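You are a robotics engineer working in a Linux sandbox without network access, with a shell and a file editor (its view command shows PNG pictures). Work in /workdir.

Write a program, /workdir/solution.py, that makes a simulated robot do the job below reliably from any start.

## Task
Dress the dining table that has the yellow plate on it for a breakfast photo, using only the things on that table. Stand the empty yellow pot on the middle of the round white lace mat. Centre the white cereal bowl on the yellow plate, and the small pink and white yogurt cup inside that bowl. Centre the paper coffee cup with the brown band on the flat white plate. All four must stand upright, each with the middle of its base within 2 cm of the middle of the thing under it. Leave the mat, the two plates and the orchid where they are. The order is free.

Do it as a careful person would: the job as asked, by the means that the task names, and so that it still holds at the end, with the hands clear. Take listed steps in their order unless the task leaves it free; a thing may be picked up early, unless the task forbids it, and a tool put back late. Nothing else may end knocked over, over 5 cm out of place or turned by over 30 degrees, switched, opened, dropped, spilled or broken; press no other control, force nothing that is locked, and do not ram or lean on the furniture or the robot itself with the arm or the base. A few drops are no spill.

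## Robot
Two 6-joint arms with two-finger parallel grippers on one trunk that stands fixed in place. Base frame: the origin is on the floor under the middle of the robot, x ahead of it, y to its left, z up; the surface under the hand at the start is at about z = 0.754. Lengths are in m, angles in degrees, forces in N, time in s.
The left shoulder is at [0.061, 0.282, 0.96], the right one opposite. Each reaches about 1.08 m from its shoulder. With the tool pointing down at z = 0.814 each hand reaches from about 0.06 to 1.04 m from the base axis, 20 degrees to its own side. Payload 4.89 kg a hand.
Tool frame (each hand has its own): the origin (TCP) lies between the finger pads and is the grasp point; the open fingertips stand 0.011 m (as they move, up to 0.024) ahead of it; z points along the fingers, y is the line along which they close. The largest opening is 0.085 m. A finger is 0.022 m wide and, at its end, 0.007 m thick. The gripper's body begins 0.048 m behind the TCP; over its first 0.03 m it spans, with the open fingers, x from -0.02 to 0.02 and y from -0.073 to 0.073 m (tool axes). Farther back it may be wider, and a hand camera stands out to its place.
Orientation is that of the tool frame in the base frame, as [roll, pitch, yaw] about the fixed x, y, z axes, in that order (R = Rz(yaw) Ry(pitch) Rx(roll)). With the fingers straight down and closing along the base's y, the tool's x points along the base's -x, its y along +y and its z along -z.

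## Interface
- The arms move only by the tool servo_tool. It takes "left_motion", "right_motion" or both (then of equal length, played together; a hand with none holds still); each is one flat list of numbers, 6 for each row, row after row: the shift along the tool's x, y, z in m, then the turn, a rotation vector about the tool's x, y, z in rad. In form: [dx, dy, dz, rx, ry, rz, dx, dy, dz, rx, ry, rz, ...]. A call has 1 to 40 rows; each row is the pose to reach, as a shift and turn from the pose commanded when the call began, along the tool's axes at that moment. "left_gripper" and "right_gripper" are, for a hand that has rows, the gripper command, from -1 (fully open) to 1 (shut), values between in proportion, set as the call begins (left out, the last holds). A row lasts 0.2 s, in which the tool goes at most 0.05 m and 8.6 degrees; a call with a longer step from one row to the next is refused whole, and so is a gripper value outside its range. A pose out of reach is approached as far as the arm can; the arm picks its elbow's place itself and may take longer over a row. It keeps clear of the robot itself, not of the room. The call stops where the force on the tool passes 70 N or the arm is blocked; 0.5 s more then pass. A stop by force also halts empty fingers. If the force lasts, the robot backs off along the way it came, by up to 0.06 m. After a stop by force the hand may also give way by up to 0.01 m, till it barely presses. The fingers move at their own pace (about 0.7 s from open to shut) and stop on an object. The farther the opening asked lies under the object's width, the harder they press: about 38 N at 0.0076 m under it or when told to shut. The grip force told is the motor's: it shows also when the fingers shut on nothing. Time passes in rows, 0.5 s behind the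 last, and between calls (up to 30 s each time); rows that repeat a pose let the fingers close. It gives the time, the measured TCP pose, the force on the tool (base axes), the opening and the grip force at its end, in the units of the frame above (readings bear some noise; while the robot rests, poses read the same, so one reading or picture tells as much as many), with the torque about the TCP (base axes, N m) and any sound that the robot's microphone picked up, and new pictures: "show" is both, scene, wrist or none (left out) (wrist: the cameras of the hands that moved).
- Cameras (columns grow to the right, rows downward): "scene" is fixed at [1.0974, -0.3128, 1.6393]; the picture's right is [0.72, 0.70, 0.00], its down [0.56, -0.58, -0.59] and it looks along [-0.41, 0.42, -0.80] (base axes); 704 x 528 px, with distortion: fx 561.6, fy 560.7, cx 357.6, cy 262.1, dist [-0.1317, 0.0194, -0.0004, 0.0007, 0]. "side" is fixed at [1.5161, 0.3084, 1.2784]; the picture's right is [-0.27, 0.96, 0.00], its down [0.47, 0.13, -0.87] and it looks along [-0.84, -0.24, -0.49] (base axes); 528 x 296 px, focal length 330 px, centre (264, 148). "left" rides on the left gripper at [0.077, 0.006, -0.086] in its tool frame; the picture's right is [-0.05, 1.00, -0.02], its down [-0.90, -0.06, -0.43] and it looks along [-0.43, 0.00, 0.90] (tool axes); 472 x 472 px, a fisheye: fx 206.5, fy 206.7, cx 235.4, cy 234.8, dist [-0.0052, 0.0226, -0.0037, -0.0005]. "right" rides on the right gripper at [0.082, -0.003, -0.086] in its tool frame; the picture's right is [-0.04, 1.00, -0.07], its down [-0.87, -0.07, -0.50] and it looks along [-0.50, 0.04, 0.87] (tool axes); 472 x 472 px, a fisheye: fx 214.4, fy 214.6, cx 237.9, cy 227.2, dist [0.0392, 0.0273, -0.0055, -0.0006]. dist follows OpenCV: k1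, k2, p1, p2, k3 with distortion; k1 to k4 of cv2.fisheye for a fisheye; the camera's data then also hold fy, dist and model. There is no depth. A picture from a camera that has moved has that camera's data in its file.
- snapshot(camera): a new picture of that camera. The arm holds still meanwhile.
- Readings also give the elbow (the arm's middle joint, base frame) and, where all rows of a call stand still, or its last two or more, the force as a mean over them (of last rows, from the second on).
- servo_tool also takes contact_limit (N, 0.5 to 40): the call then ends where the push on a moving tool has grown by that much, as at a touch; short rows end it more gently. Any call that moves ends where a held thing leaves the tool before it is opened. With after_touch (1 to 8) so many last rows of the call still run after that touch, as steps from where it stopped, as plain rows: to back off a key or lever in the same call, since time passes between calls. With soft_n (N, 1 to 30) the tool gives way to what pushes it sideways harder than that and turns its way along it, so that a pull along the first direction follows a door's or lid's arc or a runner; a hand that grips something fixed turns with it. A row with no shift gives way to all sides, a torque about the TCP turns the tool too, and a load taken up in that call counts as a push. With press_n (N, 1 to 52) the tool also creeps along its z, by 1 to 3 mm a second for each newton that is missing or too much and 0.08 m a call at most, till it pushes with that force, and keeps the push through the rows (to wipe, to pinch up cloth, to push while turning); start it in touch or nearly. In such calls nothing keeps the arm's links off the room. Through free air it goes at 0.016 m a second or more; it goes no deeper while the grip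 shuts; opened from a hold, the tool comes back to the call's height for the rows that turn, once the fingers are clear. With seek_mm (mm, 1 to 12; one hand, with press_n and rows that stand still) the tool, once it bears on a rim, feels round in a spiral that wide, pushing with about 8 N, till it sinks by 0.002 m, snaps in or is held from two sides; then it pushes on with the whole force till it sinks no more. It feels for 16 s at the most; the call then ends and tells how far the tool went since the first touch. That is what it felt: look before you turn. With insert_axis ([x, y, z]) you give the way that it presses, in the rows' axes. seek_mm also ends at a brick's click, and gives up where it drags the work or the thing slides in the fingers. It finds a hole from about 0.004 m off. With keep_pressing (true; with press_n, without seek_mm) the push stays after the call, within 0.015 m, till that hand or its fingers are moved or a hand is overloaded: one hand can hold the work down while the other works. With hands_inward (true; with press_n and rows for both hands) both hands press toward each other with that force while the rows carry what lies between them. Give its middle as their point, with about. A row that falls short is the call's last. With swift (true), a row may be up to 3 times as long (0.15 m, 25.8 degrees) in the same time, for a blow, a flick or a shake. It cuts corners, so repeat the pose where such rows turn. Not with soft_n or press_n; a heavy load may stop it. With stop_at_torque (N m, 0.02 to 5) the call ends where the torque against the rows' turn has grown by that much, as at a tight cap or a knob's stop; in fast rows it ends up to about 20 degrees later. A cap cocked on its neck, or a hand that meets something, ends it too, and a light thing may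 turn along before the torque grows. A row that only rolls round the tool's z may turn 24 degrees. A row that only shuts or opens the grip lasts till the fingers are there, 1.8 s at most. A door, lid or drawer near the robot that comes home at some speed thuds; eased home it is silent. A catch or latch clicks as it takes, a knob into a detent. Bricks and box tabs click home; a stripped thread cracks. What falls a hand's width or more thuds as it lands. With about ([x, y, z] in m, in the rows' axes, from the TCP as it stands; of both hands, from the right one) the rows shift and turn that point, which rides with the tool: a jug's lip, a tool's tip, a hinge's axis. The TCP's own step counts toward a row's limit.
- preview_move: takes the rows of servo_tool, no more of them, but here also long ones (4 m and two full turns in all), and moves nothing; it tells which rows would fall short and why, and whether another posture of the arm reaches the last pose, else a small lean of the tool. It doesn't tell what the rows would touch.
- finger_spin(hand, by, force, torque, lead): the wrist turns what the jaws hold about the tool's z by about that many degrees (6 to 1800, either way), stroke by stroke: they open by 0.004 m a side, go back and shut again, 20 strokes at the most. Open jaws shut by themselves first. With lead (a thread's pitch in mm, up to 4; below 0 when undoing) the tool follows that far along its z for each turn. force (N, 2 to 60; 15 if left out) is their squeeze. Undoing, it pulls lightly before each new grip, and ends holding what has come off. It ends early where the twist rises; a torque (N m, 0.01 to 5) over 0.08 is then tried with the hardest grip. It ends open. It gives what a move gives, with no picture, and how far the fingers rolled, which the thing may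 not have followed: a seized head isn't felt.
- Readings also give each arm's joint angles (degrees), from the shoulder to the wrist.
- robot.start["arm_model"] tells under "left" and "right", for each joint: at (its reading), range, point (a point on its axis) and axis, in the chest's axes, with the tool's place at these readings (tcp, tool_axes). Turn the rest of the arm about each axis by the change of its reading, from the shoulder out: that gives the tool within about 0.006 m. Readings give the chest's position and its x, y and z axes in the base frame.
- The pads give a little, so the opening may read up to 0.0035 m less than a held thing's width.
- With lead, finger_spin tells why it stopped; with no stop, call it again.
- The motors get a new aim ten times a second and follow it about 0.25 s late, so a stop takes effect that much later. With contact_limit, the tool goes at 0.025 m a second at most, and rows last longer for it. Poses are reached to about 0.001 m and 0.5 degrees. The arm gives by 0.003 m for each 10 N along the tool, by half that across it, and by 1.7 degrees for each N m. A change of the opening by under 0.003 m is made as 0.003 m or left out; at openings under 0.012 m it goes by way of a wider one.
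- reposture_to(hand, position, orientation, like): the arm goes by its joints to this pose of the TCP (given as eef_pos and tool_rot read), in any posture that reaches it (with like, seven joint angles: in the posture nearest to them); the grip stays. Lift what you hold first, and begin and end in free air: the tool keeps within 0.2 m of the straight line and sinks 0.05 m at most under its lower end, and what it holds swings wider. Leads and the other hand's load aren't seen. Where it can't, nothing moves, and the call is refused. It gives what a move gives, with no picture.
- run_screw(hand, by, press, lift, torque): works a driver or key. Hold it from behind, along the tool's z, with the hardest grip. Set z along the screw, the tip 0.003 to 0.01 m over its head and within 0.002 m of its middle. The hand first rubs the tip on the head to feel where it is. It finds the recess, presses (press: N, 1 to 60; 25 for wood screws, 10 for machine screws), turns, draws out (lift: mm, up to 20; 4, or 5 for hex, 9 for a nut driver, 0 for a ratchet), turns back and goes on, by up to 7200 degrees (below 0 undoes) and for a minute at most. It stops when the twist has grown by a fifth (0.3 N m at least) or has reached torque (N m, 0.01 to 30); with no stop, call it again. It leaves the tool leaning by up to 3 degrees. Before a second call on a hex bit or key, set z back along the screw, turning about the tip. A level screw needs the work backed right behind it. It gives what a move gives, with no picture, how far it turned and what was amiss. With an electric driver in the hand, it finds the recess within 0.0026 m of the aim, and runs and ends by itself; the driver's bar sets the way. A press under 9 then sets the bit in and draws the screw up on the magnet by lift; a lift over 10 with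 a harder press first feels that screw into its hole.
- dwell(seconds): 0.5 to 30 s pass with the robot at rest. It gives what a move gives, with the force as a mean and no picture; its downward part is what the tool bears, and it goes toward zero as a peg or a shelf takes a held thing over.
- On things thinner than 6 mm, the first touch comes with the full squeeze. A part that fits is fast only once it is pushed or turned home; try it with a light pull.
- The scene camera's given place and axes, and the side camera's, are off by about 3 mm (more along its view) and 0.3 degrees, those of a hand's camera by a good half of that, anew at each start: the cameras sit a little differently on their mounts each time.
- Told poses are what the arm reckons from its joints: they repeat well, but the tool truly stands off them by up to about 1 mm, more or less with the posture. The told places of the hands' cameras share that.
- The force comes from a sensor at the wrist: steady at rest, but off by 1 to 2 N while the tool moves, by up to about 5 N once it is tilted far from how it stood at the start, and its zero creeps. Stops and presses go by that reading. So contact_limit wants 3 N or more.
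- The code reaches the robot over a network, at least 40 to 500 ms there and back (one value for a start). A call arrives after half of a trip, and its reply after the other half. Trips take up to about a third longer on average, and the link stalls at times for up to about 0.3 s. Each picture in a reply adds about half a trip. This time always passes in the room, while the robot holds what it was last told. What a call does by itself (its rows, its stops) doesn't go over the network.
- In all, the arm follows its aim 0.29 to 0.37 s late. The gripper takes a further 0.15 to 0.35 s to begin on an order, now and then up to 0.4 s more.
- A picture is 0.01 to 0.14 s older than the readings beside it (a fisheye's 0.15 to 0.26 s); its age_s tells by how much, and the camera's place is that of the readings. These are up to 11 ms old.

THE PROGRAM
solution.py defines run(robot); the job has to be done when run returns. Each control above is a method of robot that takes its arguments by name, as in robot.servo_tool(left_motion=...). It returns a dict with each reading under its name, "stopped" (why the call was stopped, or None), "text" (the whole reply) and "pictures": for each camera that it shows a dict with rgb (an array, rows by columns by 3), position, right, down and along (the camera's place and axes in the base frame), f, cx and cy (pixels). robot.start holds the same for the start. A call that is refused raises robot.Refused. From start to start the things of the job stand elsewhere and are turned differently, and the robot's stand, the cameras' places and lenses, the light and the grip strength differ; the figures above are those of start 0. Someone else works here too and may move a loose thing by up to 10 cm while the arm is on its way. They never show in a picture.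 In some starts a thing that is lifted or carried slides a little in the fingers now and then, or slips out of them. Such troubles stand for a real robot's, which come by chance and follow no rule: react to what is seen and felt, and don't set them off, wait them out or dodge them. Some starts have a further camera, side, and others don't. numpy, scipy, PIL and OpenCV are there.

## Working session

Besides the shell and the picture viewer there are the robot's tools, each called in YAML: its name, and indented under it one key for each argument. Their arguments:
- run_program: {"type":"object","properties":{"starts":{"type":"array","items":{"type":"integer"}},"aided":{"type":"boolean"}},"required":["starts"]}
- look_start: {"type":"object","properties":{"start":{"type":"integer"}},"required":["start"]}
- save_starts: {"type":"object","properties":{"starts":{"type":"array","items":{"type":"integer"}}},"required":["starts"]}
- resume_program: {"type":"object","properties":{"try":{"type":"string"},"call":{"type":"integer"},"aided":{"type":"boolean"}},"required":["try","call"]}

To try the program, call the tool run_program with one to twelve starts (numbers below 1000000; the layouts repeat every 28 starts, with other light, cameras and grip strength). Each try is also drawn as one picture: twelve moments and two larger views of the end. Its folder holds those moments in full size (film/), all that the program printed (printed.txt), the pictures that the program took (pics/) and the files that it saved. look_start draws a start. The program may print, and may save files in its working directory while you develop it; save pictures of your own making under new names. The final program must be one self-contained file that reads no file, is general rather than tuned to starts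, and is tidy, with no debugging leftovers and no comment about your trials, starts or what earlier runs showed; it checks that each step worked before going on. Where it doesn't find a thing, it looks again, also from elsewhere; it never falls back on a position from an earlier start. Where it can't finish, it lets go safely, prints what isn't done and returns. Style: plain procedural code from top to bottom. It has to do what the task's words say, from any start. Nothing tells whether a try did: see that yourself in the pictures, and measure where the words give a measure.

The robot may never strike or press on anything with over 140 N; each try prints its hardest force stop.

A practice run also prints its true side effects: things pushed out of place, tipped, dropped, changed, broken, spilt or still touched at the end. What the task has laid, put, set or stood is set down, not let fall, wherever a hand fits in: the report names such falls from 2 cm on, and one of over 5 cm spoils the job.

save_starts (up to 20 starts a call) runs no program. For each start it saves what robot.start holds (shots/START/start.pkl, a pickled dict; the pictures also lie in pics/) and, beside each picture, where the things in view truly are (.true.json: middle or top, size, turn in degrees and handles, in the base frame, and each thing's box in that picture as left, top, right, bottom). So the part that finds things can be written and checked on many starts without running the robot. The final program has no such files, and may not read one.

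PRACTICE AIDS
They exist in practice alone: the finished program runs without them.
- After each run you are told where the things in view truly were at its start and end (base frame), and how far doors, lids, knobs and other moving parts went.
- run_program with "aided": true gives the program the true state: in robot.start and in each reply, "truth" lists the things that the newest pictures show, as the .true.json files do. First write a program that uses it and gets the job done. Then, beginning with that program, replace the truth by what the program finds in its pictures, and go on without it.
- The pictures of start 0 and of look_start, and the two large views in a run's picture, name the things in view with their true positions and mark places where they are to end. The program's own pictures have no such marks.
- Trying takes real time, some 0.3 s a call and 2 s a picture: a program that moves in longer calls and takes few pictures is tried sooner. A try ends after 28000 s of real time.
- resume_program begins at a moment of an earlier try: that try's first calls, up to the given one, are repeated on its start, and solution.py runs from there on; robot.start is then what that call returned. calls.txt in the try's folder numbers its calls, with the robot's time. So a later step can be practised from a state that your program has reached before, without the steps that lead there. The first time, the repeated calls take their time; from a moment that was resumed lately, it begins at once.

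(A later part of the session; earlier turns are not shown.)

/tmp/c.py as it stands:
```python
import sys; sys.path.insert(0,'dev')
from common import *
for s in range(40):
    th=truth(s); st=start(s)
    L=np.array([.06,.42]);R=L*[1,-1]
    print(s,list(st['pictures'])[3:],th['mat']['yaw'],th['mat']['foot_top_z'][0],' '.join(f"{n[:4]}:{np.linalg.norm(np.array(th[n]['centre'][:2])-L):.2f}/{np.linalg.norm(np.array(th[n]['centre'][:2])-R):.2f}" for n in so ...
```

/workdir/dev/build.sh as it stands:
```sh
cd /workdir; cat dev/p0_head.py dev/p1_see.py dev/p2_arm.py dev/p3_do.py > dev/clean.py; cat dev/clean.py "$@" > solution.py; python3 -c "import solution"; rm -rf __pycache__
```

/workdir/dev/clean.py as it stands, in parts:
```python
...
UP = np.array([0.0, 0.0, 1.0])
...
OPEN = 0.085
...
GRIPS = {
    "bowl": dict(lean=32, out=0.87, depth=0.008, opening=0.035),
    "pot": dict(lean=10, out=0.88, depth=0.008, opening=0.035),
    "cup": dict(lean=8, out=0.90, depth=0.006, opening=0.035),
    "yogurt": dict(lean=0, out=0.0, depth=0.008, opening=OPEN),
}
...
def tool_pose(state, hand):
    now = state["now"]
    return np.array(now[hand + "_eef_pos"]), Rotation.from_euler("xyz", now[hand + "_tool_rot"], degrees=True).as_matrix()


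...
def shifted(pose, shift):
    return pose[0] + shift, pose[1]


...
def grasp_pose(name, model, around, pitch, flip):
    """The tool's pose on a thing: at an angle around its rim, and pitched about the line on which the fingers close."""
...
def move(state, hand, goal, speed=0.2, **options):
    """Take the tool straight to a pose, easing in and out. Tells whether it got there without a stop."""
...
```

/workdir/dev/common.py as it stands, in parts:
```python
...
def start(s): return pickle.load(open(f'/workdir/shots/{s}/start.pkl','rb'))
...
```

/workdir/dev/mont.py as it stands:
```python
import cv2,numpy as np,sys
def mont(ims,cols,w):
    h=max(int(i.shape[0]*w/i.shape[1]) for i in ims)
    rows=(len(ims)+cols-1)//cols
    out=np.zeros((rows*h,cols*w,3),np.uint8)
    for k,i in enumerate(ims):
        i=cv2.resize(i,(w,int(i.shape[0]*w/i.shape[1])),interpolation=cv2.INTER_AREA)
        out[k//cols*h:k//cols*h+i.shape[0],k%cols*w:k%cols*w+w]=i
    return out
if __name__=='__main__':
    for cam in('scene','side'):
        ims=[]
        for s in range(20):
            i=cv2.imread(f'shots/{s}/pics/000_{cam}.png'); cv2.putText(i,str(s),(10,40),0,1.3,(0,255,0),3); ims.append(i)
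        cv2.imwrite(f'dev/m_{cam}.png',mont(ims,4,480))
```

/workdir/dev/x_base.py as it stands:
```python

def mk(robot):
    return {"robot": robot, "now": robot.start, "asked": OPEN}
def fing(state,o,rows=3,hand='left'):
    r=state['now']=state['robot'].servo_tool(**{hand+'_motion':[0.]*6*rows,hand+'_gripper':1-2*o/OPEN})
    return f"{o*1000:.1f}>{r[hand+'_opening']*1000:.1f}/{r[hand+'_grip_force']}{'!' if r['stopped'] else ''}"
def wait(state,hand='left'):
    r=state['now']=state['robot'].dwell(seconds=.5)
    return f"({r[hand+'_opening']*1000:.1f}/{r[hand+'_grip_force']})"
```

resume_program:
  try: "008_start7"
  call: 45
  aided: true

```text
start 7: the program ran to its end; ended at 81 s after 12 calls; force stops 0; side effects: the hand isn't clear of left yogurt; picture: runs/013_start7/film.png
truly, at the start (base frame, m): short crock middle [0.79, -0.284, 0.814], turned -180.0 degrees; plastic lace doily middle [0.958, -0.139, 0.76], turned -180.0 degrees; cereal bowl middle [1.057, 0.116, 0.784], turned -180.0 degrees; waffle plate middle [0.813, 0.131, 0.767], turned -180.0 degrees; yogurt cup middle [0.938, 0.288, 0.79], turned -180.0 degrees; paper coffee cup middle [0.588, -0.265, 0.814], turned -180.0 degrees; breakfast plate middle [0.664, -0.057, 0.767], turned -180.0 degrees
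truly, at the end (base frame, m): short crock middle [0.79, -0.284, 0.814], turned -180.0 degrees; plastic lace doily middle [0.958, -0.139, 0.76], turned -180.0 degrees; cereal bowl middle [0.815, 0.131, 0.788], turned 173.0 degrees; waffle plate middle [0.813, 0.131, 0.767], turned -180.0 degrees; yogurt cup middle [0.939, 0.291, 0.79], turned 179.0 degrees; paper coffee cup middle [0.588, -0.265, 0.814], turned -180.0 degrees; breakfast plate middle [0.664, -0.057, 0.767], turned -180.0 degrees
0.016 67.2/0.4! 64.8/8.3 | 67.2/0.1 64.0/10.8 | 67.2/0.0 64.4/0.7 |
```

```bash
cd /workdir && cat > dev/x2.py <<'E'
def snap(robot):
    r=robot.snapshot(camera='side'); t=[t for t in r['truth'] if 'yog' in t['name']][0]
    return f"{r.get('clock')} {r.get('left_opening')} {r.get('left_grip_force')} {r.get('left_force')} {t['centre']} {t['size']} {t['yaw']} {t['tilt']}"
def run(robot):
    s=mk(robot); p=tool_pose(s,'left')
    r=robot.servo_tool(left_motion=[0.0002,0,0,0,0,0],left_gripper=1-2*.063/OPEN)
    print(r['text'])
    for k in range(12): print(snap(robot))
E
sh dev/build.sh dev/x_base.py dev/x2.py
```

```text
(no output)
```

resume_program:
  try: "008_start7"
  call: 45
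  aided: true

```text
start 7: the program ran to its end; ended at 66 s after 13 calls; force stops 0; side effects: left yogurt broken; the hand isn't clear of left yogurt; picture: runs/014_start7/film.png
truly, at the start (base frame, m): short crock middle [0.79, -0.284, 0.814], turned -180.0 degrees; plastic lace doily middle [0.958, -0.139, 0.76], turned -180.0 degrees; cereal bowl middle [1.057, 0.116, 0.784], turned -180.0 degrees; waffle plate middle [0.813, 0.131, 0.767], turned -180.0 degrees; yogurt cup middle [0.938, 0.288, 0.79], turned -180.0 degrees; paper coffee cup middle [0.588, -0.265, 0.814], turned -180.0 degrees; breakfast plate middle [0.664, -0.057, 0.767], turned -180.0 degrees
truly, at the end (base frame, m): short crock middle [0.79, -0.284, 0.814], turned -180.0 degrees; plastic lace doily middle [0.958, -0.139, 0.76], turned -180.0 degrees; cereal bowl middle [0.815, 0.131, 0.788], turned 173.0 degrees; waffle plate middle [0.813, 0.131, 0.767], turned -180.0 degrees; yogurt cup middle [0.939, 0.289, 0.79], turned 180.0 degrees; paper coffee cup middle [0.588, -0.265, 0.814], turned -180.0 degrees; breakfast plate middle [0.664, -0.057, 0.767], turned -180.0 degrees; dining chair middle [1.187, 0.375, 0.425], turned -41.0 degrees
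clock: 63.2
left_eef_pos: [0.9341, 0.2907, 0.8111]
left_tool_rot: [-179.9, 9.9, 165.1]
left_force: [0.2, -0.4, -0.4]
left_wrist_torque: [0.04, 0.01, 0.0]
left_opening: 0.0636
left_grip_force: 0.9
left_joint angles: [-1.1, 59.8, 0.0, 51.2, 120.5, 87.2, -15.8]
left_elbow: [0.4269, 0.42, 1.1741]
right_eef_pos: [0.4802, -0.483, 1.0868]
right_tool_rot: [-180.0, 0.0, 180.0]
right_force: [0.4, 0.4, 0.0]
right_wrist_torque: [-0.06, 0.06, 0.01]
right_opening: 0.0852
right_grip_force: 0.0
right_joint angles: [-26.9, -11.7, 0.0, 108.6, 97.0, 90.0, -26.9]
right_elbow: [-0.014, -0.375, 1.376]
left joints allow a turn about the tool's z of: [160.0, -190.0]
chest position: [0.0003, 0.0002, 0.96]
chest axes: [[1.0, 0.0, -0.0001], [0.0, 1.0, 0.0], [0.0001, 0.0, 1.0]]
heard: crack
stopped in row 1 (left hand): the held thing left the tool; the commanded pose is now the measured one
None None None None [0.939, 0.289, 0.79] [0.07, 0.067, 0.062] 180.0 0
None None None None [0.939, 0.289, 0.79] [0.07, 0.067, 0.062] 180.0 0
None None None None [0.939, 0.289, 0.79] [0.07, 0.067, 0.062] 180.0 0
None None None None [0.939, 0.289, 0.79] [0.07, 0.067, 0.062] 180.0 0
None None None None [0.939, 0.289, 0.79] [0.07, 0.067, 0.062] 180.0 0
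None None None None [0.939, 0.289, 0.79] [0.07, 0.067, 0.062] 180.0 0
None None None None [0.939, 0.289, 0.79] [0.07, 0.067, 0.062] 180.0 0
None None None None [0.939, 0.289, 0.79] [0.07, 0.067, 0.062] 180.0 0
None None None None [0.939, 0.289, 0.79] [0.07, 0.067, 0.062] 180.0 0
None None None None [0.939, 0.289, 0.79] [0.07, 0.067, 0.062] 180.0 0
None None None None [0.939, 0.289, 0.79] [0.07, 0.067, 0.062] 180.0 0
None None None None [0.939, 0.289, 0.79] [0.07, 0.067, 0.062] 180.0 0
```

```bash
cd /workdir && cat > dev/x3.py <<'E'
def ytruth(robot):
    r=robot.snapshot(camera='side'); t=[t for t in r['truth'] if 'yog' in t['name']][0]
    return np.r_[t['centre'][:2],t['foot_top_z'][0],.035,.062,0,0],t['yaw']
def run(robot):
    s=mk(robot); p=tool_pose(s,'left'); rng=np.random.default_rng(SEED); y=p[1][:,1]
    a0=np.degrees(np.arctan2(y[1],y[0]))
    a0=min((a0,a0+180),key=lambda a:np.linalg.norm(grasp_pose('yogurt',np.r_[0,0,0,.035,.062,0,0],a,0,0)[1]-p[1]))
    for depth,pitch,steps,n in CONF:
        out=[]; GRIPS['yogurt']['depth']=depth
        for k in range(n):
            if k%10==0: m,yaw=ytruth(robot)
            a=a0+rng.uniform(-18,18); off=np.r_[rng.normal(0,.0015,2),rng.normal(0,.0015)]
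            pose=shifted(grasp_pose('yogurt',m,a,pitch,0),off)
            move(s,'left',pose,.1); r=''; crack=False
            for o in steps:
                r=fing(s,o)[5:]; crack|='crack' in s['now']['text']
            out.append((round((a-yaw)%36),r)); yy=pose[1][:2,1]; m[:2]+=yy*(yy@off[:2])
            fing(s,.085,1)
            if crack: break
        print(depth,pitch,steps,'CRACK' if crack else 'ok',k+1,out[-1],(off@pose[1]*1000).round(1),' '.join(f'{a}:{r}' for a,r in sorted(out)[::1+len(out)//25]))
        if crack: break
E
x(){ echo "SEED=$1; CONF=$2" > /tmp/c.py; sh dev/build.sh dev/x_base.py /tmp/c.py dev/x3.py; }; declare -f x > dev/x.sh; x 1 "[(-.004,-10,[.063],40),(.002,-10,[.063],30),(.009,-10,[.063],30)]"
```

```text
(no output)
```

resume_program:
  try: "008_start7"
  call: 45
  aided: true

```text
start 7: the program ran to its end; ended at 67 s after 4 calls; force stops 0; side effects: left yogurt broken; the hand isn't clear of left yogurt; picture: runs/015_start7/film.png
truly, at the start (base frame, m): short crock middle [0.79, -0.284, 0.814], turned -180.0 degrees; plastic lace doily middle [0.958, -0.139, 0.76], turned -180.0 degrees; cereal bowl middle [1.057, 0.116, 0.784], turned -180.0 degrees; waffle plate middle [0.813, 0.131, 0.767], turned -180.0 degrees; yogurt cup middle [0.938, 0.288, 0.79], turned -180.0 degrees; paper coffee cup middle [0.588, -0.265, 0.814], turned -180.0 degrees; breakfast plate middle [0.664, -0.057, 0.767], turned -180.0 degrees
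truly, at the end (base frame, m): short crock middle [0.79, -0.284, 0.814], turned -180.0 degrees; plastic lace doily middle [0.958, -0.139, 0.76], turned -180.0 degrees; cereal bowl middle [0.815, 0.131, 0.788], turned 173.0 degrees; waffle plate middle [0.813, 0.131, 0.767], turned -180.0 degrees; yogurt cup middle [0.938, 0.289, 0.79], turned 180.0 degrees; paper coffee cup middle [0.588, -0.265, 0.814], turned -180.0 degrees; breakfast plate middle [0.664, -0.057, 0.767], turned -180.0 degrees
-0.004 -10 [0.063] CRACK 1 (4, '71.2/1.8!') [-0.7  0.8  2.1] 4:71.2/1.8!
```

resume_program:
  try: "008_start12"
  call: 45
  aided: true

```text
start 12: the program ran to its end; ended at 398 s after 159 calls; force stops 0; side effects: left yogurt broken; the hand isn't clear of left yogurt; picture: runs/016_start12/film.png
truly, at the start (base frame, m): short crock middle [0.757, -0.31, 0.804], turned 179.0 degrees; plastic lace doily middle [0.928, -0.169, 0.749], turned 179.0 degrees; cereal bowl middle [1.034, 0.084, 0.774], turned 179.0 degrees; waffle plate middle [0.791, 0.104, 0.757], turned 179.0 degrees; yogurt cup middle [0.919, 0.258, 0.78], turned 179.0 degrees; paper coffee cup middle [0.556, -0.286, 0.803], turned 179.0 degrees; breakfast plate middle [0.637, -0.08, 0.757], turned 179.0 degrees
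truly, at the end (base frame, m): short crock middle [0.757, -0.31, 0.804], turned 179.0 degrees; plastic lace doily middle [0.928, -0.169, 0.749], turned 179.0 degrees; cereal bowl middle [0.792, 0.103, 0.778], turned 177.0 degrees; waffle plate middle [0.791, 0.104, 0.757], turned 179.0 degrees; yogurt cup middle [0.918, 0.243, 0.78], turned 177.0 degrees; paper coffee cup middle [0.556, -0.286, 0.803], turned 179.0 degrees; breakfast plate middle [0.637, -0.08, 0.757], turned 179.0 degrees
-0.004 -10 [0.063] ok 40 (18, '64.7/7.1') [-0.4 -3.2  0.1] 1:66.3/23.1 2:66.7/19.7 4:66.3/18.7 5:66.3/18.4 6:66.3/18.8 13:65.5/11.7 14:65.5/9.7 16:65.1/9.3 17:65.1/7.1 18:64.7/7.4 18:64.7/7.9 20:65.5/9.6 21:65.5/9.0 23:65.9/10.7 25:66.3/12.5 28:66.3/17.9 32:66.3/18.8 33:66.3/22.7 34:66.7/19.1 35:66.3/22.9
0.002 -10 [0.063] CRACK 11 (20, '62.8/0.0!') [-3.1 -1.5 -0. ] 1:66.3/22.5 1:66.7/18.2 1:66.7/19.2 6:66.3/18.7 8:65.9/17.2 13:65.9/10.3 18:64.7/7.3 20:62.8/0.0! 20:65.5/8.5 22:65.5/8.9 34:66.7/18.7
```

```bash
cd /workdir && cat > dev/x3.py <<'E'
def ytruth(robot):
    r=robot.snapshot(camera='side'); t=[t for t in r['truth'] if 'yog' in t['name']][0]
    return np.r_[t['centre'][:2],t['foot_top_z'][0],.035,.062,0,0],t['yaw']
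def run(robot):
    s=mk(robot); p=tool_pose(s,'left'); rng=np.random.default_rng(SEED); y=p[1][:,1]
    a0=np.degrees(np.arctan2(y[1],y[0]))
    a0=min((a0,a0+180),key=lambda a:np.linalg.norm(grasp_pose('yogurt',np.r_[0,0,0,.035,.062,0,0],a,0,0)[1]-p[1]))
    for c in CONF:
        out=[]; GRIPS['yogurt']['depth']=c['d']; GRIPS['yogurt']['lean']=c.get('lean',0)
        for k in range(c.get('n',20)):
            if k%7==0: m,yaw=ytruth(robot)
            a=yaw+rng.uniform(*c.get('az',(0,36))); a=a0+(a-a0+18)%36-18; off=rng.normal(0,.0012,3)
            pose=grasp_pose('yogurt',m,a,c.get('p',-10),0); off=off+pose[1]@c.get('off',[0,0,0]); pose=shifted(pose,off)
            move(s,'left',pose,.1); r=''; crack=False
            for o in c['o']:
                if 'rise' in c:
                    rows=np.outer(np.arange(1,6)/5,[0,0,-c['rise'],0,0,0]).ravel().tolist()
                    n=s['now']=robot.servo_tool(left_motion=rows,left_gripper=1-2*o/OPEN); r=f"{n['left_opening']*1000:.1f}/{n['left_grip_force']}"
                else: r=fing(s,o)[5:]
                crack|='crack' in s['now']['text']
            out.append((round((a-yaw)%36),r)); yy=pose[1][:2,1]; m[:2]+=yy*(yy@off[:2])
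            fing(s,.085,1); late='crack' in s['now']['text']; crack|=late
            if crack: break
        print(c,'CRACK' if crack else 'ok','late'*late,k+1,out[-1],(off@pose[1]*1000).round(1),' '.join(f'{a}:{r}' for a,r in sorted(out)[::1+len(out)//21]))
        if crack: break
E
. dev/x.sh; x 2 "[dict(d=-.009,o=[.063],az=(14,22)),dict(d=-.009,o=[.063],az=(-4,4))]"
```

```text
(no output)
```

resume_program:
  try: "008_start7"
  call: 45
  aided: true

```text
start 7: the program ran to its end; ended at 67 s after 4 calls; force stops 0; side effects: left yogurt broken; the hand isn't clear of left yogurt; picture: runs/017_start7/film.png
truly, at the start (base frame, m): short crock middle [0.79, -0.284, 0.814], turned -180.0 degrees; plastic lace doily middle [0.958, -0.139, 0.76], turned -180.0 degrees; cereal bowl middle [1.057, 0.116, 0.784], turned -180.0 degrees; waffle plate middle [0.813, 0.131, 0.767], turned -180.0 degrees; yogurt cup middle [0.938, 0.288, 0.79], turned -180.0 degrees; paper coffee cup middle [0.588, -0.265, 0.814], turned -180.0 degrees; breakfast plate middle [0.664, -0.057, 0.767], turned -180.0 degrees
truly, at the end (base frame, m): short crock middle [0.79, -0.284, 0.814], turned -180.0 degrees; plastic lace doily middle [0.958, -0.139, 0.76], turned -180.0 degrees; cereal bowl middle [0.815, 0.131, 0.788], turned 173.0 degrees; waffle plate middle [0.813, 0.131, 0.767], turned -180.0 degrees; yogurt cup middle [0.938, 0.288, 0.79], turned -180.0 degrees; paper coffee cup middle [0.588, -0.265, 0.814], turned -180.0 degrees; breakfast plate middle [0.664, -0.057, 0.767], turned -180.0 degrees
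{'d': -0.009, 'o': [0.063], 'az': (14, 22)} CRACK  1 (16, '63.2/0.2!') [ 1.1 -0.5  2.8] 16:63.2/0.2!
```

```bash
cd /workdir && . dev/x.sh; x 3 "[dict(d=.0,o=[.060],az=(14,22)),dict(d=.0,o=[.060],az=(-4,4))]"
```

```text
(no output)
```

resume_program:
  try: "008_start7"
  call: 45
  aided: true

```text
start 7: the program ran to its end; ended at 74 s after 7 calls; force stops 0; side effects: left yogurt broken; the hand isn't clear of left yogurt; picture: runs/018_start7/film.png
truly, at the start (base frame, m): short crock middle [0.79, -0.284, 0.814], turned -180.0 degrees; plastic lace doily middle [0.958, -0.139, 0.76], turned -180.0 degrees; cereal bowl middle [1.057, 0.116, 0.784], turned -180.0 degrees; waffle plate middle [0.813, 0.131, 0.767], turned -180.0 degrees; yogurt cup middle [0.938, 0.288, 0.79], turned -180.0 degrees; paper coffee cup middle [0.588, -0.265, 0.814], turned -180.0 degrees; breakfast plate middle [0.664, -0.057, 0.767], turned -180.0 degrees
truly, at the end (base frame, m): short crock middle [0.79, -0.284, 0.814], turned -180.0 degrees; plastic lace doily middle [0.958, -0.139, 0.76], turned -180.0 degrees; cereal bowl middle [0.815, 0.131, 0.788], turned 173.0 degrees; waffle plate middle [0.813, 0.131, 0.767], turned -180.0 degrees; yogurt cup middle [0.938, 0.286, 0.79], turned 179.0 degrees; paper coffee cup middle [0.588, -0.265, 0.814], turned -180.0 degrees; breakfast plate middle [0.664, -0.057, 0.767], turned -180.0 degrees
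{'d': 0.0, 'o': [0.06], 'az': (14, 22)} CRACK  2 (15, '60.0/3.9!') [ 0.2 -2.4  0.3] 15:60.0/3.9! 15:62.8/23.7
```

```bash
cd /workdir && . dev/x.sh; x 4 "[dict(d=.0,o=[.067],az=(-4,4)),dict(d=.0,o=[.0655],az=(14,22))]"
```

```text
(no output)
```

resume_program:
  try: "008_start7"
  call: 45
  aided: true

```text
start 7: the program ran to its end; ended at 267 s after 126 calls; force stops 0; side effects: the hand isn't clear of left yogurt; picture: runs/019_start7/film.png
truly, at the start (base frame, m): short crock middle [0.79, -0.284, 0.814], turned -180.0 degrees; plastic lace doily middle [0.958, -0.139, 0.76], turned -180.0 degrees; cereal bowl middle [1.057, 0.116, 0.784], turned -180.0 degrees; waffle plate middle [0.813, 0.131, 0.767], turned -180.0 degrees; yogurt cup middle [0.938, 0.288, 0.79], turned -180.0 degrees; paper coffee cup middle [0.588, -0.265, 0.814], turned -180.0 degrees; breakfast plate middle [0.664, -0.057, 0.767], turned -180.0 degrees
truly, at the end (base frame, m): short crock middle [0.79, -0.284, 0.814], turned -180.0 degrees; plastic lace doily middle [0.958, -0.139, 0.76], turned -180.0 degrees; cereal bowl middle [0.815, 0.131, 0.788], turned 173.0 degrees; waffle plate middle [0.813, 0.131, 0.767], turned -180.0 degrees; yogurt cup middle [0.939, 0.288, 0.79], turned -177.0 degrees; paper coffee cup middle [0.588, -0.265, 0.814], turned -180.0 degrees; breakfast plate middle [0.664, -0.057, 0.767], turned -180.0 degrees
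{'d': 0.0, 'o': [0.067], 'az': (-4, 4)} ok  20 (33, '67.2/0.1') [-0.1 -2.   2.3] 1:68.0/12.4 2:67.2/0.0 2:67.2/0.0 2:67.6/13.2 3:67.2/0.1 3:67.2/0.1 3:68.4/7.6 4:67.2/0.0 4:67.2/0.1 4:67.6/12.4 4:68.4/5.9 33:67.2/0.0 33:67.2/0.1 34:67.2/0.0 34:67.2/0.0 34:67.2/0.4 35:67.2/0.1 35:68.0/11.0 36:67.2/0.0 36:67.6/0.1!
{'d': 0.0, 'o': [0.0655], 'az': (14, 22)} ok  20 (19, '66.0/0.0') [0.3 0.3 0.6] 15:65.2/0.0 15:65.2/0.1 15:66.0/0.0 16:65.2/0.1 16:65.2/0.1 17:65.2/0.0 17:66.0/0.1 17:66.0/0.4 18:65.2/0.0 18:65.2/0.0 18:65.2/0.1 18:66.4/0.0 19:66.0/0.0 19:66.0/0.0 20:66.0/0.2 20:66.0/0.6 20:66.4/0.1 21:65.2/0.1 22:66.0/0.1 22:66.4/0.3
```

```bash
cd /workdir && python3 - <<'E'
s=open('dev/x3.py').read()
s=s.replace("""            out.append(""","""            if 'push' in c:
                f0=s['now']['left_force'][2]
                n=s['now']=robot.servo_tool(left_motion=np.outer([.25,.5,.75,1,1,1],[0,0,c['push'],0,0,0]).ravel().tolist()); crack|='crack' in n['text']
                r+=f"/F{f0:.0f}>{n['left_force'][2]:.1f}"
            out.append(""")
open('dev/x3.py','w').write(s)
E
. dev/x.sh; x 5 "[dict(d=.0,o=[o],push=.004,n=14) for o in (.068,.067,.066,.065)]"
```

```text
(no output)
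```

resume_program:
  try: "008_start7"
  call: 45
  aided: true

```text
start 7: the program ran to its end; ended at 499 s after 232 calls; force stops 0; side effects: the hand isn't clear of left yogurt; picture: runs/020_start7/film.png
truly, at the start (base frame, m): short crock middle [0.79, -0.284, 0.814], turned -180.0 degrees; plastic lace doily middle [0.958, -0.139, 0.76], turned -180.0 degrees; cereal bowl middle [1.057, 0.116, 0.784], turned -180.0 degrees; waffle plate middle [0.813, 0.131, 0.767], turned -180.0 degrees; yogurt cup middle [0.938, 0.288, 0.79], turned -180.0 degrees; paper coffee cup middle [0.588, -0.265, 0.814], turned -180.0 degrees; breakfast plate middle [0.664, -0.057, 0.767], turned -180.0 degrees
truly, at the end (base frame, m): short crock middle [0.79, -0.284, 0.814], turned -180.0 degrees; plastic lace doily middle [0.958, -0.139, 0.76], turned -180.0 degrees; cereal bowl middle [0.815, 0.131, 0.788], turned 173.0 degrees; waffle plate middle [0.813, 0.131, 0.767], turned -180.0 degrees; yogurt cup middle [0.956, 0.287, 0.79], turned -176.0 degrees; paper coffee cup middle [0.588, -0.265, 0.814], turned -180.0 degrees; breakfast plate middle [0.664, -0.057, 0.767], turned -180.0 degrees; dining chair middle [1.187, 0.375, 0.425], turned -41.0 degrees
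{'d': 0.0, 'o': [0.068], 'push': 0.004, 'n': 14} ok  14 (13, '68.4/0.3/F0>0.2') [ 1.4 -0.5  0.8] 1:69.2/3.0/F0>4.7 2:68.8/2.7/F0>5.4 2:69.2/2.5/F0>4.9 13:68.4/0.3/F0>0.2 14:68.4/0.2/F-0>0.6 16:68.4/0.0/F0>-0.1 16:68.4/0.0/F0>0.2 18:68.4/0.0/F0>0.2 20:68.4/0.1/F0>0.2 24:68.4/0.0/F0>-0.1 29:68.8/1.0/F-0>2.7 29:68.8/1.7/F-0>3.0 29:68.8/1.7/F0>2.4 31:68.8/2.3/F0>3.9
{'d': 0.0, 'o': [0.067], 'push': 0.004, 'n': 14} ok  14 (31, '67.6/14.4/F2>8.4') [-1.  -0.9 -0.9] 0:68.0/10.4/F1>8.3 4:67.6/13.3/F1>6.6 9:68.0/2.4/F0>4.2 14:67.6/2.0/F-0>0.9 17:67.2/0.1/F-0>0.3 20:67.2/0.1/F-0>0.1 25:67.6/1.4/F-0>0.9 26:67.6/3.1/F1>3.6 29:68.0/3.1/F0>4.1 30:67.6/10.2/F1>7.1 31:67.6/13.2/F1>7.3 31:67.6/14.4/F2>8.4 33:68.4/6.0/F1>6.9 36:68.0/11.6/F1>8.3
{'d': 0.0, 'o': [0.066], 'push': 0.004, 'n': 14} ok  14 (26, '66.4/0.1/F-1>-0.2') [-0.3 -0.7  0.8] 0:67.6/15.3/F1>8.4 1:66.4/0.0/F-0>0.3 2:66.4/0.3/F-1>-0.3 8:66.4/0.0/F-0>-0.1 8:66.4/0.2!/F0>0.1 14:66.4/0.0/F-0>-0.4 15:66.4/0.1/F-0>0.0 19:66.4/0.2/F-0>-0.2 21:66.8/1.9/F-0>1.0 22:66.4/0.0/F-0>0.0 25:67.2/3.0/F-0>4.9 26:66.4/0.1/F-1>-0.2 31:67.2/13.7/F1>8.8 32:67.6/12.5/F1>8.1
{'d': 0.0, 'o': [0.065], 'push': 0.004, 'n': 14} ok  14 (4, '65.6/0.8/F-0>0.0') [ 0.2  1.5 -1.6] 1:65.6/0.8/F-1>1.2 2:65.6/1.2/F-1>0.8 4:65.6/0.8/F-0>0.0 7:65.2/0.1/F-0>-0.1 9:65.2/0.0/F-0>0.0 11:65.2/0.1/F-1>0.1 18:65.2/0.0/F-0>-0.1 18:65.2/0.1/F-0>-0.3 22:65.2/0.2/F-1>-0.4 25:65.2/0.1/F-1>-0.1 28:65.2/0.1/F-1>-0.2 33:65.6/0.8/F-0>1.3 34:65.6/1.4/F-1>1.4 35:65.6/0.6/F-1>1.4
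```

```bash
cd /workdir && sed -i "s/            if crack: break\n        print/XX/; s/late='crack' in s\['now'\]\['text'\]; crack|=late/late='!' in r and not crack; crack|=late/; s/'late'\*late/'(silent)'*late/" dev/x3.py && . dev/x.sh; x 6 "[dict(d=.004,o=[.063],p=-40,n=25)]"
```

```text
(no output)
```

resume_program:
  try: "008_start7"
  call: 45
  aided: true

```text
start 7: the program ran to its end; ended at 94 s after 16 calls; force stops 0; side effects: left yogurt broken; the hand isn't clear of left yogurt; picture: runs/021_start7/film.png
truly, at the start (base frame, m): short crock middle [0.79, -0.284, 0.814], turned -180.0 degrees; plastic lace doily middle [0.958, -0.139, 0.76], turned -180.0 degrees; cereal bowl middle [1.057, 0.116, 0.784], turned -180.0 degrees; waffle plate middle [0.813, 0.131, 0.767], turned -180.0 degrees; yogurt cup middle [0.938, 0.288, 0.79], turned -180.0 degrees; paper coffee cup middle [0.588, -0.265, 0.814], turned -180.0 degrees; breakfast plate middle [0.664, -0.057, 0.767], turned -180.0 degrees
truly, at the end (base frame, m): short crock middle [0.79, -0.284, 0.814], turned -180.0 degrees; plastic lace doily middle [0.958, -0.139, 0.76], turned -180.0 degrees; cereal bowl middle [0.815, 0.131, 0.788], turned 173.0 degrees; waffle plate middle [0.813, 0.131, 0.767], turned -180.0 degrees; yogurt cup middle [0.942, 0.286, 0.79], turned -178.0 degrees; paper coffee cup middle [0.588, -0.265, 0.814], turned -180.0 degrees; breakfast plate middle [0.664, -0.057, 0.767], turned -180.0 degrees
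{'d': 0.004, 'o': [0.063], 'p': -40, 'n': 25} CRACK  5 (31, '63.2/0.1!') [-2.6  0.8  0. ] 2:66.4/24.6 19:64.4/11.9 24:65.6/18.6 30:66.0/22.6 31:63.2/0.1!
```

```bash
cd /workdir && . dev/x.sh; x 7 "[dict(d=.019,o=[.063],p=0,n=25)]"
```

```text
(no output)
```

resume_program:
  try: "008_start7"
  call: 45
  aided: true

```text
start 7: the program ran to its end; ended at 148 s after 44 calls; force stops 0; side effects: left yogurt broken; the hand isn't clear of left yogurt; picture: runs/022_start7/film.png
truly, at the start (base frame, m): short crock middle [0.79, -0.284, 0.814], turned -180.0 degrees; plastic lace doily middle [0.958, -0.139, 0.76], turned -180.0 degrees; cereal bowl middle [1.057, 0.116, 0.784], turned -180.0 degrees; waffle plate middle [0.813, 0.131, 0.767], turned -180.0 degrees; yogurt cup middle [0.938, 0.288, 0.79], turned -180.0 degrees; paper coffee cup middle [0.588, -0.265, 0.814], turned -180.0 degrees; breakfast plate middle [0.664, -0.057, 0.767], turned -180.0 degrees
truly, at the end (base frame, m): short crock middle [0.79, -0.284, 0.814], turned -180.0 degrees; plastic lace doily middle [0.958, -0.139, 0.76], turned -180.0 degrees; cereal bowl middle [0.815, 0.131, 0.788], turned 173.0 degrees; waffle plate middle [0.813, 0.131, 0.767], turned -180.0 degrees; yogurt cup middle [0.935, 0.281, 0.79], turned -180.0 degrees; paper coffee cup middle [0.588, -0.265, 0.814], turned -180.0 degrees; breakfast plate middle [0.664, -0.057, 0.767], turned -180.0 degrees; dining chair middle [1.187, 0.375, 0.425], turned -41.0 degrees
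{'d': 0.019, 'o': [0.063], 'p': 0, 'n': 25} CRACK  14 (14, '63.2/0.1!') [-0.7 -0.2 -0.8] 0:66.4/31.6 1:66.4/30.3 7:66.4/21.3 8:66.0/22.9 9:66.0/21.1 11:65.6/18.4 14:63.2/0.1! 23:65.2/10.9 23:66.0/20.1 27:65.6/22.2 29:66.0/28.6 31:66.0/27.8 32:66.4/23.9 36:66.4/29.1
```

```bash
cd /workdir && . dev/x.sh; x 8 "[dict(d=-.003,o=[.063],p=0,n=25)]"
```

```text
(no output)
```

resume_program:
  try: "008_start7"
  call: 45
  aided: true

```text
start 7: the program ran to its end; ended at 202 s after 79 calls; force stops 0; side effects: left yogurt broken; the hand isn't clear of left yogurt; picture: runs/023_start7/film.png
truly, at the start (base frame, m): short crock middle [0.79, -0.284, 0.814], turned -180.0 degrees; plastic lace doily middle [0.958, -0.139, 0.76], turned -180.0 degrees; cereal bowl middle [1.057, 0.116, 0.784], turned -180.0 degrees; waffle plate middle [0.813, 0.131, 0.767], turned -180.0 degrees; yogurt cup middle [0.938, 0.288, 0.79], turned -180.0 degrees; paper coffee cup middle [0.588, -0.265, 0.814], turned -180.0 degrees; breakfast plate middle [0.664, -0.057, 0.767], turned -180.0 degrees
truly, at the end (base frame, m): short crock middle [0.79, -0.284, 0.814], turned -180.0 degrees; plastic lace doily middle [0.958, -0.139, 0.76], turned -180.0 degrees; cereal bowl middle [0.815, 0.131, 0.788], turned 173.0 degrees; waffle plate middle [0.813, 0.131, 0.767], turned -180.0 degrees; yogurt cup middle [0.936, 0.282, 0.79], turned 176.0 degrees; paper coffee cup middle [0.588, -0.265, 0.814], turned -180.0 degrees; breakfast plate middle [0.664, -0.057, 0.767], turned -180.0 degrees
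{'d': -0.003, 'o': [0.063], 'p': 0, 'n': 25} ok  25 (16, '63.2/0.0') [ 0.3 -0.8  0.7] 1:64.0/2.2 4:63.6/2.2 6:63.6/0.6 9:63.2/0.1 10:63.2/0.5 12:63.2/43.8 16:63.2/0.0 16:63.2/0.0 18:63.2/0.1 20:63.2/0.1 27:63.6/1.2 33:64.0/2.7 35:64.0/2.4
```

```bash
cd /workdir && cat > dev/x4.py <<'E'
def ytruth(robot):
    r=robot.snapshot(camera='side'); t=[t for t in r['truth'] if 'yog' in t['name']][0]
    return np.r_[t['centre'][:2],t['foot_top_z'][0],.035,.062,0,0],t['yaw']
def run(robot):
    s=mk(robot); p=tool_pose(s,'left'); rng=np.random.default_rng(SEED); y=p[1][:,1]
    a0=np.degrees(np.arctan2(y[1],y[0])); heard=[]
    class R:
        def servo_tool(self,**k):
            r=robot.servo_tool(**k); heard.append('crack' in r['text']); return r
    s['robot']=R()
    a0=min((a0,a0+180),key=lambda a:np.linalg.norm(grasp_pose('yogurt',np.r_[0,0,0,.035,.062,0,0],a,0,0)[1]-p[1]))
    c=CONF; out=[]; GRIPS['yogurt']['depth']=c['d']; first=.069
    for k in range(c['n']):
        if k%5==0: m,yaw=ytruth(robot)
        a=a0+rng.uniform(-18,18); off=rng.normal(0,.0012,3)
        pose=shifted(grasp_pose('yogurt',m,a,c['p'],0),off)
        move(s,'left',pose,.1); ev=''
        for o in first-c['step']*np.arange(15):
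            r=fing(s,o); ev+='!'*('!' in r)
            if s['now']['left_grip_force']>c['f'] or any(heard): break
            fing(s,o+c['back'],1)
        f0=s['now']['left_force'][2]
        if not any(heard):
            move(s,'left',shifted(pose,UP*.01),.05); r+=f"L{s['now']['left_force'][2]-f0:.1f}/{s['now']['left_grip_force']}"
            move(s,'left',pose,.05)
        out.append(f'{round((a-yaw)%36)}:{ev}{r}'); yy=pose[1][:2,1]; m[:2]+=yy*(yy@off[:2])
        fing(s,.08,1); first=min(.069,o+.004)
        if any(heard) or o<.056: break
    print(c,'CRACK' if any(heard) else 'ok',k+1,*out)
E
cat >> dev/x.sh <<'E'
y(){ echo "SEED=$1; CONF=$2" > /tmp/c.py; sh dev/build.sh dev/x_base.py /tmp/c.py dev/x4.py; }
E
. dev/x.sh; y 1 "dict(d=.004,p=-10,n=30,step=.001,back=.004,f=2.4)"
```

```text
(no output)
```

resume_program:
  try: "008_start7"
  call: 45
  aided: true

```text
start 7: the program ran to its end; ended at 197 s after 82 calls; force stops 0; side effects: left yogurt broken; the hand isn't clear of left yogurt; picture: runs/024_start7/film.png
truly, at the start (base frame, m): short crock middle [0.79, -0.284, 0.814], turned -180.0 degrees; plastic lace doily middle [0.958, -0.139, 0.76], turned -180.0 degrees; cereal bowl middle [1.057, 0.116, 0.784], turned -180.0 degrees; waffle plate middle [0.813, 0.131, 0.767], turned -180.0 degrees; yogurt cup middle [0.938, 0.288, 0.79], turned -180.0 degrees; paper coffee cup middle [0.588, -0.265, 0.814], turned -180.0 degrees; breakfast plate middle [0.664, -0.057, 0.767], turned -180.0 degrees
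truly, at the end (base frame, m): short crock middle [0.79, -0.284, 0.814], turned -180.0 degrees; plastic lace doily middle [0.958, -0.139, 0.76], turned -180.0 degrees; cereal bowl middle [0.815, 0.131, 0.788], turned 173.0 degrees; waffle plate middle [0.813, 0.131, 0.767], turned -180.0 degrees; yogurt cup middle [0.94, 0.287, 0.79], turned 180.0 degrees; paper coffee cup middle [0.588, -0.265, 0.814], turned -180.0 degrees; breakfast plate middle [0.664, -0.057, 0.767], turned -180.0 degrees
{'d': 0.004, 'p': -10, 'n': 30, 'step': 0.001, 'back': 0.004, 'f': 2.4} CRACK 6 4:!64.0>64.4/12.6L-2.6/12.1 32:64.0>64.4/11.1L-2.4/11.0 5:64.0>64.4/11.2L-2.8/11.0 33:64.0>64.8/9.9L-2.6/10.0 26:64.0>64.4/3.1L-1.9/3.4 12:!63.0>63.6/0.1!
```

resume_program:
  try: "008_start14"
  call: 45
  aided: true

```text
start 14: the program ran to its end; ended at 130 s after 38 calls; force stops 0; side effects: left yogurt broken; the hand isn't clear of left yogurt; picture: runs/025_start14/film.png
truly, at the start (base frame, m): short crock middle [0.806, 0.275, 0.817], turned -139.0 degrees; plastic lace doily middle [0.838, 0.495, 0.763], turned -139.0 degrees; cereal bowl middle [0.746, 0.753, 0.787], turned -139.0 degrees; waffle plate middle [0.552, 0.605, 0.77], turned -139.0 degrees; yogurt cup middle [0.544, 0.805, 0.794], turned -139.0 degrees; paper coffee cup middle [0.64, 0.158, 0.817], turned -139.0 degrees; breakfast plate middle [0.562, 0.365, 0.77], turned -139.0 degrees
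truly, at the end (base frame, m): short crock middle [0.806, 0.275, 0.817], turned -139.0 degrees; plastic lace doily middle [0.838, 0.495, 0.763], turned -139.0 degrees; cereal bowl middle [0.552, 0.606, 0.791], turned -145.0 degrees; waffle plate middle [0.552, 0.605, 0.77], turned -139.0 degrees; yogurt cup middle [0.545, 0.804, 0.794], turned -139.0 degrees; paper coffee cup middle [0.64, 0.158, 0.817], turned -139.0 degrees; breakfast plate middle [0.562, 0.365, 0.77], turned -139.0 degrees
{'d': 0.004, 'p': -10, 'n': 30, 'step': 0.001, 'back': 0.004, 'f': 2.4} CRACK 3 23:66.0>67.2/2.7L-1.3/2.7 15:66.0>66.4/3.4L-2.0/3.4 24:!!63.0>66.8/0.3!
```

```bash
cd /workdir && python3 - <<'E'
s=open('dev/x3.py').read()
s=s.replace("if k%7==0:","if k%c.get('snap',7)==0:")
s=s.replace("late='!' in r and not crack","late=float(r.split('/')[1].strip('!'))<3 and not crack")
s=s.replace("            move(s,'left',pose,.1);","""            if k==0:
                for _ in range(c.get('warm',0)): fing(s,.08); fing(s,.085)
            move(s,'left',pose,.1);""")
open('dev/x3.py','w').write(s)
E
. dev/x.sh; x 1 "[dict(d=-.004,o=[.063],p=-10,n=30,snap=1)]"
```

```text
(no output)
```

resume_program:
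  try: "008_start12"
  call: 45
  aided: true

```text
start 12: the program ran to its end; ended at 275 s after 120 calls; force stops 0; side effects: the hand isn't clear of left yogurt; picture: runs/026_start12/film.png
truly, at the start (base frame, m): short crock middle [0.757, -0.31, 0.804], turned 179.0 degrees; plastic lace doily middle [0.928, -0.169, 0.749], turned 179.0 degrees; cereal bowl middle [1.034, 0.084, 0.774], turned 179.0 degrees; waffle plate middle [0.791, 0.104, 0.757], turned 179.0 degrees; yogurt cup middle [0.919, 0.258, 0.78], turned 179.0 degrees; paper coffee cup middle [0.556, -0.286, 0.803], turned 179.0 degrees; breakfast plate middle [0.637, -0.08, 0.757], turned 179.0 degrees
truly, at the end (base frame, m): short crock middle [0.757, -0.31, 0.804], turned 179.0 degrees; plastic lace doily middle [0.928, -0.169, 0.749], turned 179.0 degrees; cereal bowl middle [0.792, 0.103, 0.778], turned 177.0 degrees; waffle plate middle [0.791, 0.104, 0.757], turned 179.0 degrees; yogurt cup middle [0.92, 0.258, 0.78], turned 179.0 degrees; paper coffee cup middle [0.556, -0.286, 0.803], turned 179.0 degrees; breakfast plate middle [0.637, -0.08, 0.757], turned 179.0 degrees
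{'d': -0.004, 'o': [0.063], 'p': -10, 'n': 30, 'snap': 1} ok  30 (15, '65.5/9.5') [-0.8 -1.2 -0.7] 0:66.3/23.3 2:66.7/20.1 6:66.3/18.4 9:65.9/17.7 11:65.9/11.7 12:65.9/11.4 15:65.5/8.8 16:65.1/10.1 18:64.7/7.7 20:65.1/9.6 27:65.9/17.6 28:65.9/17.7 30:66.3/17.9 31:66.3/19.3 35:66.7/19.4
```

```bash
cd /workdir && . dev/x.sh; x 1 "[dict(d=-.004,o=[.063],p=-10,n=40,snap=100,warm=2)]"
```

```text
(no output)
```

resume_program:
  try: "008_start7"
  call: 45
  aided: true

```text
start 7: the program ran to its end; ended at 75 s after 8 calls; force stops 0; side effects: left yogurt broken; the hand isn't clear of left yogurt; picture: runs/027_start7/film.png
truly, at the start (base frame, m): short crock middle [0.79, -0.284, 0.814], turned -180.0 degrees; plastic lace doily middle [0.958, -0.139, 0.76], turned -180.0 degrees; cereal bowl middle [1.057, 0.116, 0.784], turned -180.0 degrees; waffle plate middle [0.813, 0.131, 0.767], turned -180.0 degrees; yogurt cup middle [0.938, 0.288, 0.79], turned -180.0 degrees; paper coffee cup middle [0.588, -0.265, 0.814], turned -180.0 degrees; breakfast plate middle [0.664, -0.057, 0.767], turned -180.0 degrees
truly, at the end (base frame, m): short crock middle [0.79, -0.284, 0.814], turned -180.0 degrees; plastic lace doily middle [0.958, -0.139, 0.76], turned -180.0 degrees; cereal bowl middle [0.815, 0.131, 0.788], turned 173.0 degrees; waffle plate middle [0.813, 0.131, 0.767], turned -180.0 degrees; yogurt cup middle [0.938, 0.288, 0.79], turned -180.0 degrees; paper coffee cup middle [0.588, -0.265, 0.814], turned -180.0 degrees; breakfast plate middle [0.664, -0.057, 0.767], turned -180.0 degrees
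{'d': -0.004, 'o': [0.063], 'p': -10, 'n': 40, 'snap': 100, 'warm': 2} CRACK  1 (18, '63.6/1.6!') [-0.7  0.4  1.7] 18:63.6/1.6!
```

```bash
cd /workdir && cat > dev/x2.py <<'E'
def run(robot):
    print(robot.start.get('clock'))
    r=robot.servo_tool(left_motion=[0.003,0,0,0,0,0],left_gripper=1-2*.063/OPEN)
    print(r['clock'],r['left_opening'],r['left_grip_force'],r['stopped'],'crack' in r['text'])
    for k in range(14):
        r=robot.snapshot(camera='left'); print(r['text'][:100].replace('\n',' ')) if k==0 or 'heard' in r['text'] else 0
    r=robot.dwell(seconds=.5)
    print(r['clock'],r['left_opening'],r['left_grip_force'],r['stopped'],'crack' in r['text'])
    robot.servo_tool(left_motion=[0.]*6,left_gripper=-1); robot.snapshot(camera='left')
    robot.dwell(seconds=10); robot.snapshot(camera='left')
E
sh dev/build.sh dev/x_base.py dev/x2.py
```

```text
(no output)
```

resume_program:
  try: "008_start7"
  call: 45
  aided: true

```text
start 7: the program ran to its end; ended at 79 s after 20 calls; force stops 0; side effects: left yogurt broken; the hand isn't clear of left yogurt; picture: runs/028_start7/film.png
truly, at the start (base frame, m): short crock middle [0.79, -0.284, 0.814], turned -180.0 degrees; plastic lace doily middle [0.958, -0.139, 0.76], turned -180.0 degrees; cereal bowl middle [1.057, 0.116, 0.784], turned -180.0 degrees; waffle plate middle [0.813, 0.131, 0.767], turned -180.0 degrees; yogurt cup middle [0.938, 0.288, 0.79], turned -180.0 degrees; paper coffee cup middle [0.588, -0.265, 0.814], turned -180.0 degrees; breakfast plate middle [0.664, -0.057, 0.767], turned -180.0 degrees
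truly, at the end (base frame, m): short crock middle [0.79, -0.284, 0.814], turned -180.0 degrees; plastic lace doily middle [0.958, -0.139, 0.76], turned -180.0 degrees; cereal bowl middle [0.815, 0.131, 0.788], turned 173.0 degrees; waffle plate middle [0.813, 0.131, 0.767], turned -180.0 degrees; yogurt cup middle [0.938, 0.29, 0.79], turned 180.0 degrees; paper coffee cup middle [0.588, -0.265, 0.814], turned -180.0 degrees; breakfast plate middle [0.664, -0.057, 0.767], turned -180.0 degrees; dining chair middle [1.187, 0.375, 0.425], turned -41.0 degrees
61.0
62.8 0.0648 0.7 None True
taken
66.8 0.0644 0.0 None False
```

```bash
cd /workdir && python3 - <<'E'
import sys; sys.path.insert(0,'dev')
from mont import *; import glob
fs=sorted(glob.glob(sorted(glob.glob('runs/*'))[-1]+'/pics/*left.png')); print(len(fs))
cv2.imwrite('dev/v.png',mont([cv2.imread(f)[200:350,130:340] for f in fs[-16:]],4,315))
E
```

```text
17
```

View /workdir/dev/v.png

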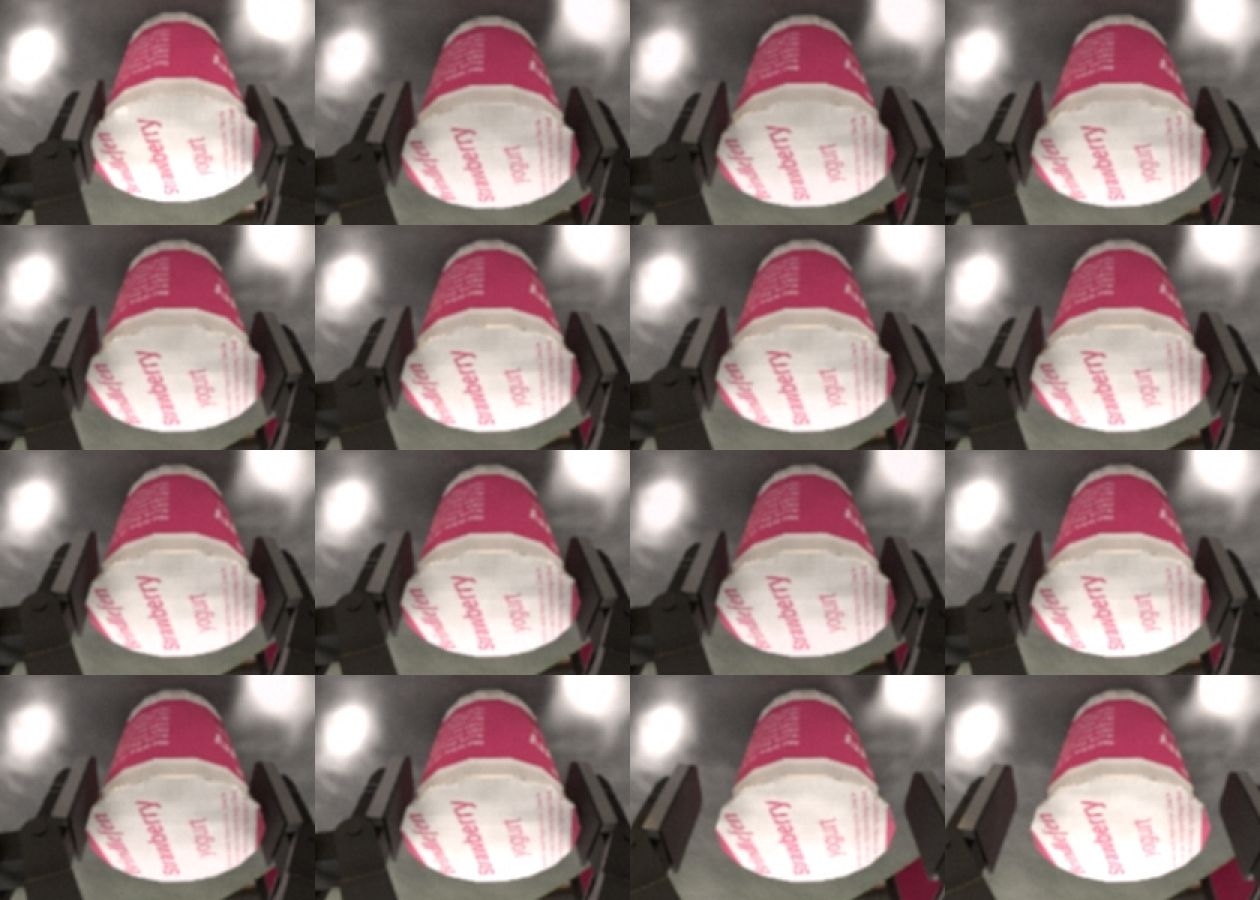

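```bash
cd /workdir && for f in runs/00[78]_*/trace.txt; do echo $f $(grep "fingers \w* 0.0 " $f | awk '{print $2,$4,$5}'); done; grep -i "grip\|fing" runs/003_start0/printed.txt | head
```

```text
runs/007_start1/trace.txt left 0.0051 71.7 right 0.0055 73.6 right 0.0062 73.7
runs/007_start16/trace.txt left 0.0033 59.2 right 0.0073 64.6 right 0.0064 63.4
runs/007_start30/trace.txt left 0.0057 50.5 right 0.0089 52.6 right 0.0065 51.6
runs/007_start4/trace.txt left 0.0048 50.0 left 0.0056 50.5 left 0.0048 49.8
runs/008_start10/trace.txt left 0.0044 88.7 right 0.0088 92.6 right 0.0056 90.2
runs/008_start11/trace.txt left 0.0039 59.1 left 0.0074 63.2 left 0.0047 61.1
runs/008_start12/trace.txt left 0.0051 66.0 right 0.0086 68.9 left 0.0062 67.9
runs/008_start13/trace.txt left 0.0052 84.1 left 0.0072 87.6 left 0.006 85.7
runs/008_start14/trace.txt left 0.0048 91.2 left 0.0076 94.9 left 0.006 93.3
runs/008_start2/trace.txt left 0.0055 65.5 right 0.0093 67.3 right 0.0064 66.0
runs/008_start3/trace.txt left 0.0056 19.7 right 0.0053 20.2 right 0.0063 20.9
runs/008_start5/trace.txt left 0.0027 30.3 left 0.0068 35.3 right 0.006 34.5
runs/008_start6/trace.txt left 0.0035 16.6 right 0.0084 20.5 left 0.0046 18.5
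runs/008_start7/trace.txt left 0.0044 91.4 right 0.008 94.5 right 0.0064 93.3
runs/008_start8/trace.txt left 0.0027 52.3 right 0.0092 57.8 right 0.0057 56.4
runs/008_start9/trace.txt left 0.003 78.6 right 0.0096 85.3 right 0.0059 83.1
grip 0.035 None F [0.1, 0.2, 0.0] M [-0.03, 0.01, 0.0] op 0.0347 0.1 2.5
grip 0 None F [-0.5, 1.0, 0.7] M [-0.06, -0.2, -0.09] op 0.0029 32.6 14.2
bowl gripped err [-0.  -0.1  0.8] None F [-0.9, 1.4, 2.7] M [-0.01, -0.11, -0.08] op 0.0029 32.6 [4.4, 61.7, 0.0, 63.2, 160.0, 89.6, 89.6] 15.5
left_grip_force: 32.8
right_grip_force: 0.0
dict_keys(['stopped', 'text', 'clock', 'left_eef_pos', 'left_tool_rot', 'left_force', 'left_wrist_torque', 'left_opening', 'left_grip_force', 'left_joint angles', 'left_elbow', 'right_eef_pos', 'right_tool_rot', 'right_force', 'right_wrist_torque', 'right_opening', 'right_grip_force', 'right_joint angles', 'right_elbow', "left joints allow a turn about the tool's z of", 'chest position', 'chest axes', 'stopped in row 12 (left hand)', 'truth', 'pictures']) ['scene', 'left']
grip 0.035 None F [-0.9, 1.4, 0.1] M [-0.16, -0.08, -0.11] op 0.0347 0.1 29.3
grip 0.085 None F [-0.5, -0.1, -0.5] M [0.03, -0.08, -0.01] op 0.0851 0.1 37.6
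grip 0.072 None F [-0.3, 1.0, 0.2] M [-0.13, -0.04, -0.04] op 0.072 0.1 48.8
grip 0.069 None F [-0.3, 1.0, 0.3] M [-0.13, -0.03, -0.03] op 0.0691 0.2 50.3
```

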